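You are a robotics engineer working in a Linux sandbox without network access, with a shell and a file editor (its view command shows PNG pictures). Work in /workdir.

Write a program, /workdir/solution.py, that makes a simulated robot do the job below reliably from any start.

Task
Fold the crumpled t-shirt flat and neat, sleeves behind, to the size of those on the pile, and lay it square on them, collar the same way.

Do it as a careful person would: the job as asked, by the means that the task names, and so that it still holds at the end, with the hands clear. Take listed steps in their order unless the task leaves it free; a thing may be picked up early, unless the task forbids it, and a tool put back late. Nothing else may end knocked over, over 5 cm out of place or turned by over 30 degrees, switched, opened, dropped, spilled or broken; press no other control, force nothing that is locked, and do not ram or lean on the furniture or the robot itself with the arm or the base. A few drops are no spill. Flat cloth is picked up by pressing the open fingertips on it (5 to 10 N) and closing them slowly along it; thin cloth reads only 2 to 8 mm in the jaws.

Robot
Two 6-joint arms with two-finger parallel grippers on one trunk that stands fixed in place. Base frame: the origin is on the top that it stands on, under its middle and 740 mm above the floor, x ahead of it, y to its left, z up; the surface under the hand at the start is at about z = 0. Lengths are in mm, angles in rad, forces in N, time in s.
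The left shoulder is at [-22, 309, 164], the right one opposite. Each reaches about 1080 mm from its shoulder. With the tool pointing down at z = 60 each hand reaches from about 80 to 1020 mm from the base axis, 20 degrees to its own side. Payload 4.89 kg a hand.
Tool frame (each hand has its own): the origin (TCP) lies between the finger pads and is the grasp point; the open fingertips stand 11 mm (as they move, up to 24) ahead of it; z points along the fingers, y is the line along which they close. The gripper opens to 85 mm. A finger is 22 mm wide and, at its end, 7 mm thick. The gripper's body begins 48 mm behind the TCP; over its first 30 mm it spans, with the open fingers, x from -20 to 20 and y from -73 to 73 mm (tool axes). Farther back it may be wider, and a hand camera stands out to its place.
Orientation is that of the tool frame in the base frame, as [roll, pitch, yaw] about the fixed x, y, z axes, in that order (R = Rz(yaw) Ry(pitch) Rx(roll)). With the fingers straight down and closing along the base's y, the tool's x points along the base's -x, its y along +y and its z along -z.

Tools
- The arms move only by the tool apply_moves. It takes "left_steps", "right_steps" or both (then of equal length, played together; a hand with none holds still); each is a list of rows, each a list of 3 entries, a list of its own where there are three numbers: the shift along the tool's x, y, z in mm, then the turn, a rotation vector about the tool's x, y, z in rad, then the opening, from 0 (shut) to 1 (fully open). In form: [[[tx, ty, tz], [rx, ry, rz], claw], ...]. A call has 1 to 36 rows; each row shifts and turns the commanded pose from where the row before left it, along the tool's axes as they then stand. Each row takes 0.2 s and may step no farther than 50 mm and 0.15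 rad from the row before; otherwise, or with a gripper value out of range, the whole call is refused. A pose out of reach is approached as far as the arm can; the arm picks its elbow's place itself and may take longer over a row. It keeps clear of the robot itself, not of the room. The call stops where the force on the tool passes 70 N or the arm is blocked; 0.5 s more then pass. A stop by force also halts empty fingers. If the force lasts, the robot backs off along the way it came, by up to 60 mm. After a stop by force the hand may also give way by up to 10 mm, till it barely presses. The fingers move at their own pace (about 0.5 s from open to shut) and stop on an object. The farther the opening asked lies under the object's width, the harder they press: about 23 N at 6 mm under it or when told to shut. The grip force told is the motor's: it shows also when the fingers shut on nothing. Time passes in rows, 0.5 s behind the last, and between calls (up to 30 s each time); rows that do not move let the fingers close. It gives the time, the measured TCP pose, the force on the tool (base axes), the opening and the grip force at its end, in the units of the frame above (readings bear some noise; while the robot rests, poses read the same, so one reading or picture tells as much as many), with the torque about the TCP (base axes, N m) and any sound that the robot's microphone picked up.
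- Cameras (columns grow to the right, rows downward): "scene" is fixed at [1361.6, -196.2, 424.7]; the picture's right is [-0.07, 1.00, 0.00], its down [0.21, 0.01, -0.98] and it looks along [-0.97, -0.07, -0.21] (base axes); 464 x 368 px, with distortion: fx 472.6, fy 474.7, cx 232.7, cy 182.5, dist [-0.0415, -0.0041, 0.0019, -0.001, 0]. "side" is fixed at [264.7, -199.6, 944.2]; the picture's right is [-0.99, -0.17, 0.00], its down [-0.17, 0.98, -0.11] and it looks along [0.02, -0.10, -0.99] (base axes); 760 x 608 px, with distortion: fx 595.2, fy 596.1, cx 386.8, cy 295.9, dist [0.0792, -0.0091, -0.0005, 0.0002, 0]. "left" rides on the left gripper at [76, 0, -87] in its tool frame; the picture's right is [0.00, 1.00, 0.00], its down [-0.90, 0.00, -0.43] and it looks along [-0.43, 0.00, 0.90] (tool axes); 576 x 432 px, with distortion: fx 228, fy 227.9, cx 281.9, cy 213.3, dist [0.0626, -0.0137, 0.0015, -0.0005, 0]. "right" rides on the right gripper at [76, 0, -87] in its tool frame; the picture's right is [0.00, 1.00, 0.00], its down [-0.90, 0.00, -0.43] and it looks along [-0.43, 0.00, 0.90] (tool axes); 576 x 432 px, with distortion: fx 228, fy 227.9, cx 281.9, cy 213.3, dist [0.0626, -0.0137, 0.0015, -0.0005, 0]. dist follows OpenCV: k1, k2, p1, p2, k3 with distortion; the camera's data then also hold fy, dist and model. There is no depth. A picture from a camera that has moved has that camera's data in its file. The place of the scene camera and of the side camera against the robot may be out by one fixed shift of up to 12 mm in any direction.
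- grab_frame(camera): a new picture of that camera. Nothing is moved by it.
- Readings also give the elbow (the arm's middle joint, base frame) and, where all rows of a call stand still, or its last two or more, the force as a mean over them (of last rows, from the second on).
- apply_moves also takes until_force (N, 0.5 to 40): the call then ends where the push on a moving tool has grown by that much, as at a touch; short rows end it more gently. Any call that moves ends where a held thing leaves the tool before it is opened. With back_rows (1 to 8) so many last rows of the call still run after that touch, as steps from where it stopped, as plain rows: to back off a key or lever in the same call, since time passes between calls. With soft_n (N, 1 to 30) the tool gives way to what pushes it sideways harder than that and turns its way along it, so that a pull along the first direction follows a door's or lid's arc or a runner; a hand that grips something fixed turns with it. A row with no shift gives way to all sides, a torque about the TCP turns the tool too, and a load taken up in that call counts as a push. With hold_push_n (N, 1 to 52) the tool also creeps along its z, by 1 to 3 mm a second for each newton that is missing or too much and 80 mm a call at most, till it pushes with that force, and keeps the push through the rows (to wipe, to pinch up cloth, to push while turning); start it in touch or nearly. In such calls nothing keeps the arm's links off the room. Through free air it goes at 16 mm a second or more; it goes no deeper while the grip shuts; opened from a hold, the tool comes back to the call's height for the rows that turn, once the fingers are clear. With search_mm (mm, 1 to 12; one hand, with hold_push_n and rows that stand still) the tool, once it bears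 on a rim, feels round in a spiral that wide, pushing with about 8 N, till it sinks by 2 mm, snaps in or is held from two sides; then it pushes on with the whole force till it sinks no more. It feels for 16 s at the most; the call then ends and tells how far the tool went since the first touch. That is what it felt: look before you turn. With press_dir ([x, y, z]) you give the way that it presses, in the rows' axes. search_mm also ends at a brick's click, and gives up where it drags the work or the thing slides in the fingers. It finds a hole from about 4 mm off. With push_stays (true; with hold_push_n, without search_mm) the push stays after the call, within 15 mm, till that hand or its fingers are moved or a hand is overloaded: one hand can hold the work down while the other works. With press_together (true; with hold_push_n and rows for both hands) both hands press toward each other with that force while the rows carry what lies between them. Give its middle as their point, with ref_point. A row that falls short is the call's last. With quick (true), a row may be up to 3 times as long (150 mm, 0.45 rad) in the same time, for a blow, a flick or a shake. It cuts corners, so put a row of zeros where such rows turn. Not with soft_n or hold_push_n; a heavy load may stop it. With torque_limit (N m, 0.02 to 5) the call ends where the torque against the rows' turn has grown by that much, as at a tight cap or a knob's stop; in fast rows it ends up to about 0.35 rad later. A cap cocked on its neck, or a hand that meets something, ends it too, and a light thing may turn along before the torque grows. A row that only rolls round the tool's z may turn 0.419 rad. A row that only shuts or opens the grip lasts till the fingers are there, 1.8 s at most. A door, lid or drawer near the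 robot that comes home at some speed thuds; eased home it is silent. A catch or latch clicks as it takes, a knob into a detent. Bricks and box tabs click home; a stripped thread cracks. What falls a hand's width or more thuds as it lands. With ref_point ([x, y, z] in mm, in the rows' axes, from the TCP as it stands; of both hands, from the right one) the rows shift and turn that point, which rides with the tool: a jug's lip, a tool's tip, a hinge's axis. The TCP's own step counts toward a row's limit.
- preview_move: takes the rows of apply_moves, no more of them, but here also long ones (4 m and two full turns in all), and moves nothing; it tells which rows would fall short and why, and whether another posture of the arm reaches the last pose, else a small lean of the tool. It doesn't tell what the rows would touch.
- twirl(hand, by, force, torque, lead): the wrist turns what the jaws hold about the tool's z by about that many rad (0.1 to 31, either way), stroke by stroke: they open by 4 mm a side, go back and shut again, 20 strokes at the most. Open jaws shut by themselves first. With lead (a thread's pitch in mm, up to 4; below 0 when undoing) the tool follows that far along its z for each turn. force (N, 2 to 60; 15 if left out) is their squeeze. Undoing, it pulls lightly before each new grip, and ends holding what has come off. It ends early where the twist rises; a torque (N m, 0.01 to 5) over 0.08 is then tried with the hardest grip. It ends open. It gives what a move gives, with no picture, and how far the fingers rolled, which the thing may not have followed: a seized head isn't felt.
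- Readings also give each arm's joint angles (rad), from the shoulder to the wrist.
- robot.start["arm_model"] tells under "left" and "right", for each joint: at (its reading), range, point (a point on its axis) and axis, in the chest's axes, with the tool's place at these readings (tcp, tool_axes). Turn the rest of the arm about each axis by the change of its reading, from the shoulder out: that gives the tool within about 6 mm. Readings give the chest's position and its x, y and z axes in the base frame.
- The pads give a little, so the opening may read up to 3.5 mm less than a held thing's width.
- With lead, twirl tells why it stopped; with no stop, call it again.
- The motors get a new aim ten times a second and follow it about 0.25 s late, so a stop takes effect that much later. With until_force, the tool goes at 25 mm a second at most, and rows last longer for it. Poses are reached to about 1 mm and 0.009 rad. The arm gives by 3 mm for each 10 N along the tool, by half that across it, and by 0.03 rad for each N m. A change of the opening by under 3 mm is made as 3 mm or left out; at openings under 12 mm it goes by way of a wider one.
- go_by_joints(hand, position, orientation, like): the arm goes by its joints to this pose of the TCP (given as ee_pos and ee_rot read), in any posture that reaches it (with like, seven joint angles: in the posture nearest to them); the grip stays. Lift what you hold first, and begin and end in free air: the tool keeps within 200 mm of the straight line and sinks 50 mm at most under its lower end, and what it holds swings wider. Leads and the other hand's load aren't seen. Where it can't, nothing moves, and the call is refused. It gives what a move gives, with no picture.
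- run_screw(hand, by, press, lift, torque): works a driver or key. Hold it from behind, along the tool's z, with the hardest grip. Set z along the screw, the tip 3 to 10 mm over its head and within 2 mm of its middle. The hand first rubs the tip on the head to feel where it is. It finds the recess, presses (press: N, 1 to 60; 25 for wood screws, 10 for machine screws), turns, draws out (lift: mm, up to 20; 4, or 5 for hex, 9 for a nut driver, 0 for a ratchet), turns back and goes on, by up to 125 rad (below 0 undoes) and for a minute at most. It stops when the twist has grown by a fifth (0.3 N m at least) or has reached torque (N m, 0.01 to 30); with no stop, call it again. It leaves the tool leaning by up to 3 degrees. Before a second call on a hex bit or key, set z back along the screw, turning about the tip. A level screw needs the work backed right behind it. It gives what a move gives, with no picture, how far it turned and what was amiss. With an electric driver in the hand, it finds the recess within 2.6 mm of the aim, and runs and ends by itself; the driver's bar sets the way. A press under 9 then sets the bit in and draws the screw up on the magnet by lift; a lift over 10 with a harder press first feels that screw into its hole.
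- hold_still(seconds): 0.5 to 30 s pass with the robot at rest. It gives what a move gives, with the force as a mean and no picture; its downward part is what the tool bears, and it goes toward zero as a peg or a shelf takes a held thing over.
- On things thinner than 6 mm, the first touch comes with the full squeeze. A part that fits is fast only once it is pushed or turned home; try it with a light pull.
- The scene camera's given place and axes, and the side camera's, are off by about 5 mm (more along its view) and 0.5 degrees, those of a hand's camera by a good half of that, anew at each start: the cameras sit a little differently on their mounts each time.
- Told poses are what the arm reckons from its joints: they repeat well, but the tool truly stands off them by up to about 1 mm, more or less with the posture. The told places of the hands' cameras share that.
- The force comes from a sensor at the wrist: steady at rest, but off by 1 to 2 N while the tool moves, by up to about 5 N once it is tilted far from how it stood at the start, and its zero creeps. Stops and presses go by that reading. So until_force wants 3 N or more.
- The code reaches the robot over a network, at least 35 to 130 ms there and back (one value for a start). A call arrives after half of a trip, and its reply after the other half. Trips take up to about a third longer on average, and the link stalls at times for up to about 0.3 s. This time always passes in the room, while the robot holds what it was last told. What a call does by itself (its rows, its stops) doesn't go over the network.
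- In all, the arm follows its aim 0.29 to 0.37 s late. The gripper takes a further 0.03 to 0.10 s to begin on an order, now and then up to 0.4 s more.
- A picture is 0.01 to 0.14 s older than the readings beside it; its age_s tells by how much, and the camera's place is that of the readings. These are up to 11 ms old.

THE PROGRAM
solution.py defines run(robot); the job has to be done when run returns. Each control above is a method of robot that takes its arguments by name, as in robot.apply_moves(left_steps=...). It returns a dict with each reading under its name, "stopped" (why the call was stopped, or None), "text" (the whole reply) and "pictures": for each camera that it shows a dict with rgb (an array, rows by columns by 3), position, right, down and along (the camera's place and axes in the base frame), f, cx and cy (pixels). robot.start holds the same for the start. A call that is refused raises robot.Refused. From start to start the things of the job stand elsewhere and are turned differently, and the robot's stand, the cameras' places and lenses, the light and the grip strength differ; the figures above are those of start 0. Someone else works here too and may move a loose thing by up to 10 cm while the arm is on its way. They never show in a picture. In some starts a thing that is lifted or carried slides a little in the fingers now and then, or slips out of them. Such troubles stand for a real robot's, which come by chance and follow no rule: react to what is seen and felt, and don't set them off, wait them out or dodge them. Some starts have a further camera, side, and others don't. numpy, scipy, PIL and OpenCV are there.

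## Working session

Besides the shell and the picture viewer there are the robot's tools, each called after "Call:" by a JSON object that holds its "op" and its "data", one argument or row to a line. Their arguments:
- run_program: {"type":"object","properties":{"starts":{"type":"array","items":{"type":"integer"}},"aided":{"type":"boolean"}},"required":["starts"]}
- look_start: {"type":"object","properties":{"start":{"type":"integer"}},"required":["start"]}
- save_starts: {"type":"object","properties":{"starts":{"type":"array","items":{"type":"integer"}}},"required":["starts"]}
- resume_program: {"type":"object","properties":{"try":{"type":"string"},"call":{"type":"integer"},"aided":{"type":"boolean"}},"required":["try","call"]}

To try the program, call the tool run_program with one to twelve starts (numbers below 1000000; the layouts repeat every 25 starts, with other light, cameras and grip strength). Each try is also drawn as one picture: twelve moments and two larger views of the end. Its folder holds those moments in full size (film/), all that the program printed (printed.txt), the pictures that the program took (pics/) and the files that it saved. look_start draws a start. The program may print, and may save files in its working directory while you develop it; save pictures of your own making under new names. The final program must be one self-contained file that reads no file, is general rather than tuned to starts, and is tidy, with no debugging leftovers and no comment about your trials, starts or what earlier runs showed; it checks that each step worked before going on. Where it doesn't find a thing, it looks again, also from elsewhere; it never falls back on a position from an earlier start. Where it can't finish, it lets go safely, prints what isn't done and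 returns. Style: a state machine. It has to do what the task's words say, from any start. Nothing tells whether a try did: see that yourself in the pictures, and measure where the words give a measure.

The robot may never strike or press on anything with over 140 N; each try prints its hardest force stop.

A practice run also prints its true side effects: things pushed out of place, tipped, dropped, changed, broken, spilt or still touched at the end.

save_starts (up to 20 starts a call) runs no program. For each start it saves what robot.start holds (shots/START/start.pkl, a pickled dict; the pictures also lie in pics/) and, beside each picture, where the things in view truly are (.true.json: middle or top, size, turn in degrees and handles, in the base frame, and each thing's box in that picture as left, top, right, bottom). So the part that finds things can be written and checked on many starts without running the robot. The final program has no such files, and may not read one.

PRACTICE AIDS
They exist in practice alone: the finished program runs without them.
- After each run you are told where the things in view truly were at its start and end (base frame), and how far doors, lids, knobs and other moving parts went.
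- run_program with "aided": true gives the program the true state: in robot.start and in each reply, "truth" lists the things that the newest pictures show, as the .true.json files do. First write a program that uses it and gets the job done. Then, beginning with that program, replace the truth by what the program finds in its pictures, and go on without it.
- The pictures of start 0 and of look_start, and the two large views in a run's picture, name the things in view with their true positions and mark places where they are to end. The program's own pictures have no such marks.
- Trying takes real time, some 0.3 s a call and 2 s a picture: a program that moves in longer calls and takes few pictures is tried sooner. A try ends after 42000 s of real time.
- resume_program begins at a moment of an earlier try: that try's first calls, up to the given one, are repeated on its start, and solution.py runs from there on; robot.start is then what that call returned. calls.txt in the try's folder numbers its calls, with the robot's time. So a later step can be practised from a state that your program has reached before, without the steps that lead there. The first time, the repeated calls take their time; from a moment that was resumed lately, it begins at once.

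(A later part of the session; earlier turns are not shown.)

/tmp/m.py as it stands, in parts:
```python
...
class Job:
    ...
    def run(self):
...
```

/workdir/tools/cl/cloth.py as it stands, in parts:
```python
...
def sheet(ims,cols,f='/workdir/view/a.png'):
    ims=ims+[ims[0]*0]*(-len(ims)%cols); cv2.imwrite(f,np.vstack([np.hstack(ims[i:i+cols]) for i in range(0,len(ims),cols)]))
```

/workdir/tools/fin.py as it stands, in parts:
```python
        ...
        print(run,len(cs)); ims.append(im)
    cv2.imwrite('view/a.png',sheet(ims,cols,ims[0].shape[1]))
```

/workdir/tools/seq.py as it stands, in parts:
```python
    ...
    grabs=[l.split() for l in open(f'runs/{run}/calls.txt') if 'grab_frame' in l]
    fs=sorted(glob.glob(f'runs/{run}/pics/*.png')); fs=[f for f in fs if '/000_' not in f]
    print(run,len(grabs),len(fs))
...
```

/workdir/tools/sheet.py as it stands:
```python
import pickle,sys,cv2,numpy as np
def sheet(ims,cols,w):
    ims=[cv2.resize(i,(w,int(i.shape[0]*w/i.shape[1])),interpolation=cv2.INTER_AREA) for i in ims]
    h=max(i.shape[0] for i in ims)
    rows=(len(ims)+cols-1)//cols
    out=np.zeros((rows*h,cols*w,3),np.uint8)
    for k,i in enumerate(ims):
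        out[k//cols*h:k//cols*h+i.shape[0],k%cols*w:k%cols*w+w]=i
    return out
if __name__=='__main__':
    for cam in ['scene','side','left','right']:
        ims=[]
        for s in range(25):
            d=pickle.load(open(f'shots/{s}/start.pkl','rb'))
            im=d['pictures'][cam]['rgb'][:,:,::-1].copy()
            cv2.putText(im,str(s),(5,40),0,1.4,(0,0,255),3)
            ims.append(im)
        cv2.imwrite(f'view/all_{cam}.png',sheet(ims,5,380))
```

```bash
cd /workdir && w(){ echo "== $1 $2-$3"; awk -v a=$2 -v b=$3 '$2>=a && $2<=b {printf "%s:%s%s(+%.1f) ", $1,$2,($4=="grab_frame"?"G":""),$2-p} {p=$2} END{print ""}' runs/026_start$1/calls.txt; }; w 109 32 82; w 110 80 135; w 112 81 137; w 100 27 50; w 103 106 179; python3 - <<'EOF'
import sys; sys.path.insert(0,'tools')
from fin import *
ims=[]
def pick(run,idx):
    fs=[f for f in sorted(glob.glob(f'runs/{run}/pics/*.png')) if '/000_' not in f]
    for i in idx:
        im=cv2.imread(fs[i]); cv2.putText(im,run[-3:]+' '+fs[i].split('/')[-1],(5,25),0,.8,(0,0,255),2); ims.append(im)
pick('026_start109',[5,6]); pick('026_start110',[8,9,10]); pick('026_start112',[8,9,10]); pick('026_start103',[18])
cv2.imwrite('view/a.png',sheet(ims,3,520))
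EOF
```

```text
== 109 32-82
15:32.2(+3.0) 16:32.3G(+0.1) 17:35.4(+3.1) 18:43.0(+7.6) 19:44.6(+1.6) 20:45.6(+1.0) 21:48.7(+3.1) 22:51.3(+2.6) 23:54.3(+3.0) 24:54.3G(+0.0) 25:57.0(+2.7) 26:64.6(+7.6) 27:67.4(+2.8) 28:68.2(+0.8) 29:69.1(+0.9) 30:69.9(+0.8) 31:71.3(+1.4) 32:76.8(+5.5) 33:77.8(+1.0) 34:81.7(+3.9) 35:81.9G(+0.2) 36:82.0G(+0.1) 
== 110 80-135
35:80.8(+2.6) 36:80.9G(+0.1) 37:83.2(+2.3) 38:86.3(+3.1) 39:88.0(+1.7) 40:90.6(+2.6) 41:92.3(+1.7) 42:95.2(+2.9) 43:96.3(+1.1) 44:97.1(+0.8) 45:100.0(+2.9) 46:102.3(+2.3) 47:105.1(+2.8) 48:105.2G(+0.1) 49:108.8(+3.6) 50:116.4(+7.6) 51:120.2(+3.8) 52:121.9(+1.7) 53:122.8(+0.9) 54:123.7(+0.9) 55:125.2(+1.5) 56:130.5(+5.3) 57:131.9(+1.4) 58:134.7(+2.8) 59:134.7G(+0.0) 60:134.8G(+0.1) 
== 112 81-137
34:81.6(+2.9) 35:81.8G(+0.2) 36:85.2(+3.4) 37:92.7(+7.5) 38:95.5(+2.8) 39:96.4(+0.9) 40:97.3(+0.9) 41:98.3(+1.0) 42:99.4(+1.1) 43:100.6(+1.2) 44:102.5(+1.9) 45:105.1(+2.6) 46:108.1(+3.0) 47:108.2G(+0.1) 48:111.4(+3.2) 49:119.5(+8.1) 50:122.0(+2.5) 51:123.2(+1.2) 52:124.1(+0.9) 53:125.0(+0.9) 54:126.5(+1.5) 55:131.9(+5.4) 56:133.6(+1.7) 57:136.4(+2.8) 58:136.5G(+0.1) 59:136.7G(+0.2) 
== 100 27-50
15:28.4(+3.1) 16:28.5G(+0.1) 17:31.2(+2.7) 18:38.9(+7.7) 19:41.4(+2.5) 20:42.3(+0.9) 21:43.1(+0.8) 22:44.6(+1.5) 23:49.9(+5.3) 
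== 103 106-179
57:106.7(+2.7) 58:106.8G(+0.1) 59:109.8(+3.0) 60:112.5(+2.7) 61:114.3(+1.8) 62:122.0(+7.7) 63:123.3(+1.3) 64:125.4(+2.1) 65:127.1(+1.7) 66:130.6(+3.5) 67:132.4(+1.8) 68:140.3(+7.9) 69:142.8(+2.5) 70:147.6(+4.8) 71:148.7(+1.1) 72:151.5(+2.8) 73:152.6(+1.1) 74:152.7G(+0.1) 75:156.3(+3.6) 76:156.4G(+0.1) 77:159.2(+2.8) 78:167.4(+8.2) 79:169.7(+2.3) 80:170.7(+1.0) 81:171.6(+0.9) 82:172.6(+1.0) 83:174.1(+1.5) 84:178.2(+4.1) 85:178.3G(+0.1) 86:178.4G(+0.1) 
```

View /workdir/view/a.png

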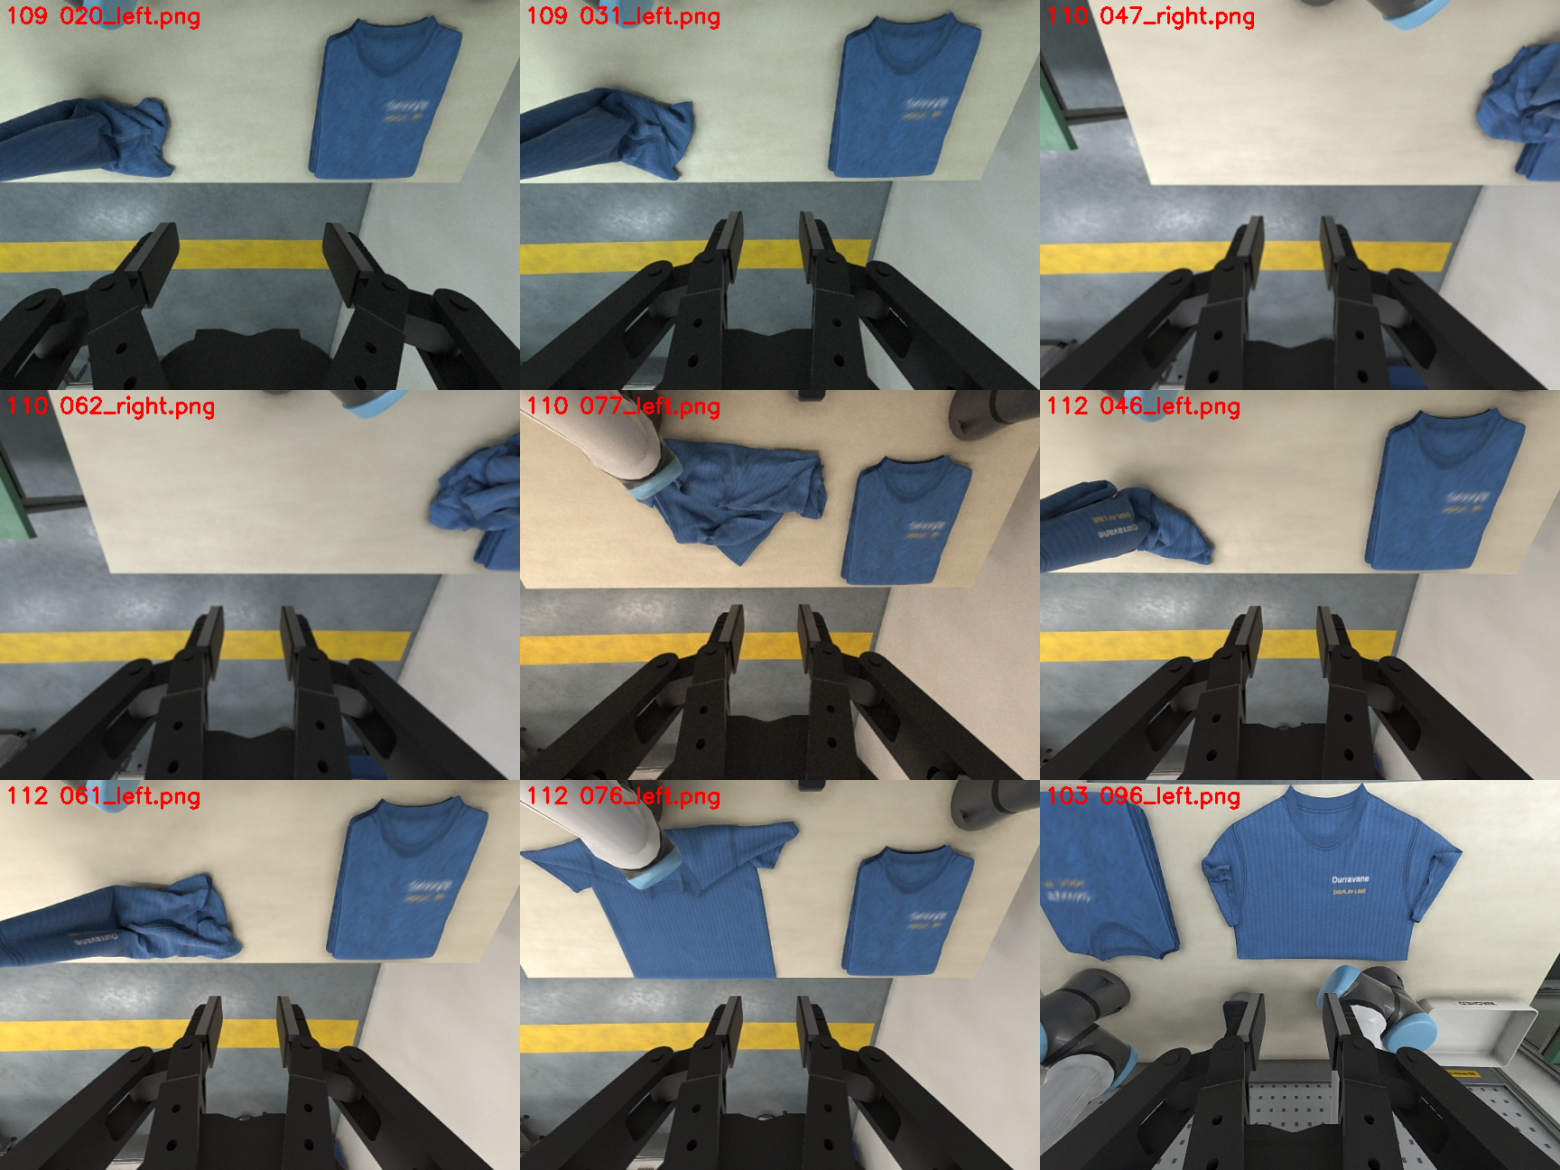

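```bash
cd /workdir && cmp solution.py runs/026_start112/solution.py && cmp solution.py runs/025_start107/solution.py && echo "same file as tried"; cat runs/025_start107/printed.txt; echo '--- file access / aids / leftovers:'; grep -nE 'open\(|pickle|json|imread|imwrite|np\.load|truth|debug|TODO|trial' solution.py; echo '--- prints and comments:'; grep -nE 'print\(|#' solution.py; head -12 solution.py
```

```text
same file as tried
Not done: the shirt does not lie neatly folded on the pile (the pile or the table's free edge lies where both hands cannot work).
--- file access / aids / leftovers:
--- prints and comments:
14:# ---------------------------------------------------------------- geometry
58:# ---------------------------------------------------------------- the robot
253:# ---------------------------------------------------------------- pictures
446:    def shows_print(self, places):
480:        printed = sight.shows_print(self.chest)
734:# ---------------------------------------------------------------- the job
756:    # The fingertips' way over the pile: across it, from its middle away from the work place; above its top; their lean.
780:    # ---- looking
861:    # ---- handling
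953:    # ---- choosing grips
1010:    # ---- states: from a heap to a flat shirt
1137:    # ---- states: folding
1177:        if not self.sight.shows_print(doubled.places):
1255:    # ---- states: after troubles
1294:        print(f"Not done: the shirt does not lie neatly folded on the pile ({reason}).")
1296:        print("Done: the shirt lies folded on the pile.")
import math
from collections import namedtuple
from contextlib import suppress

import cv2
import numpy as np
from scipy.spatial.transform import Rotation

HANDS = ("left", "right")
QUARTER = math.pi / 2
UP = np.array([0.0, 0.0, 1.0])
```

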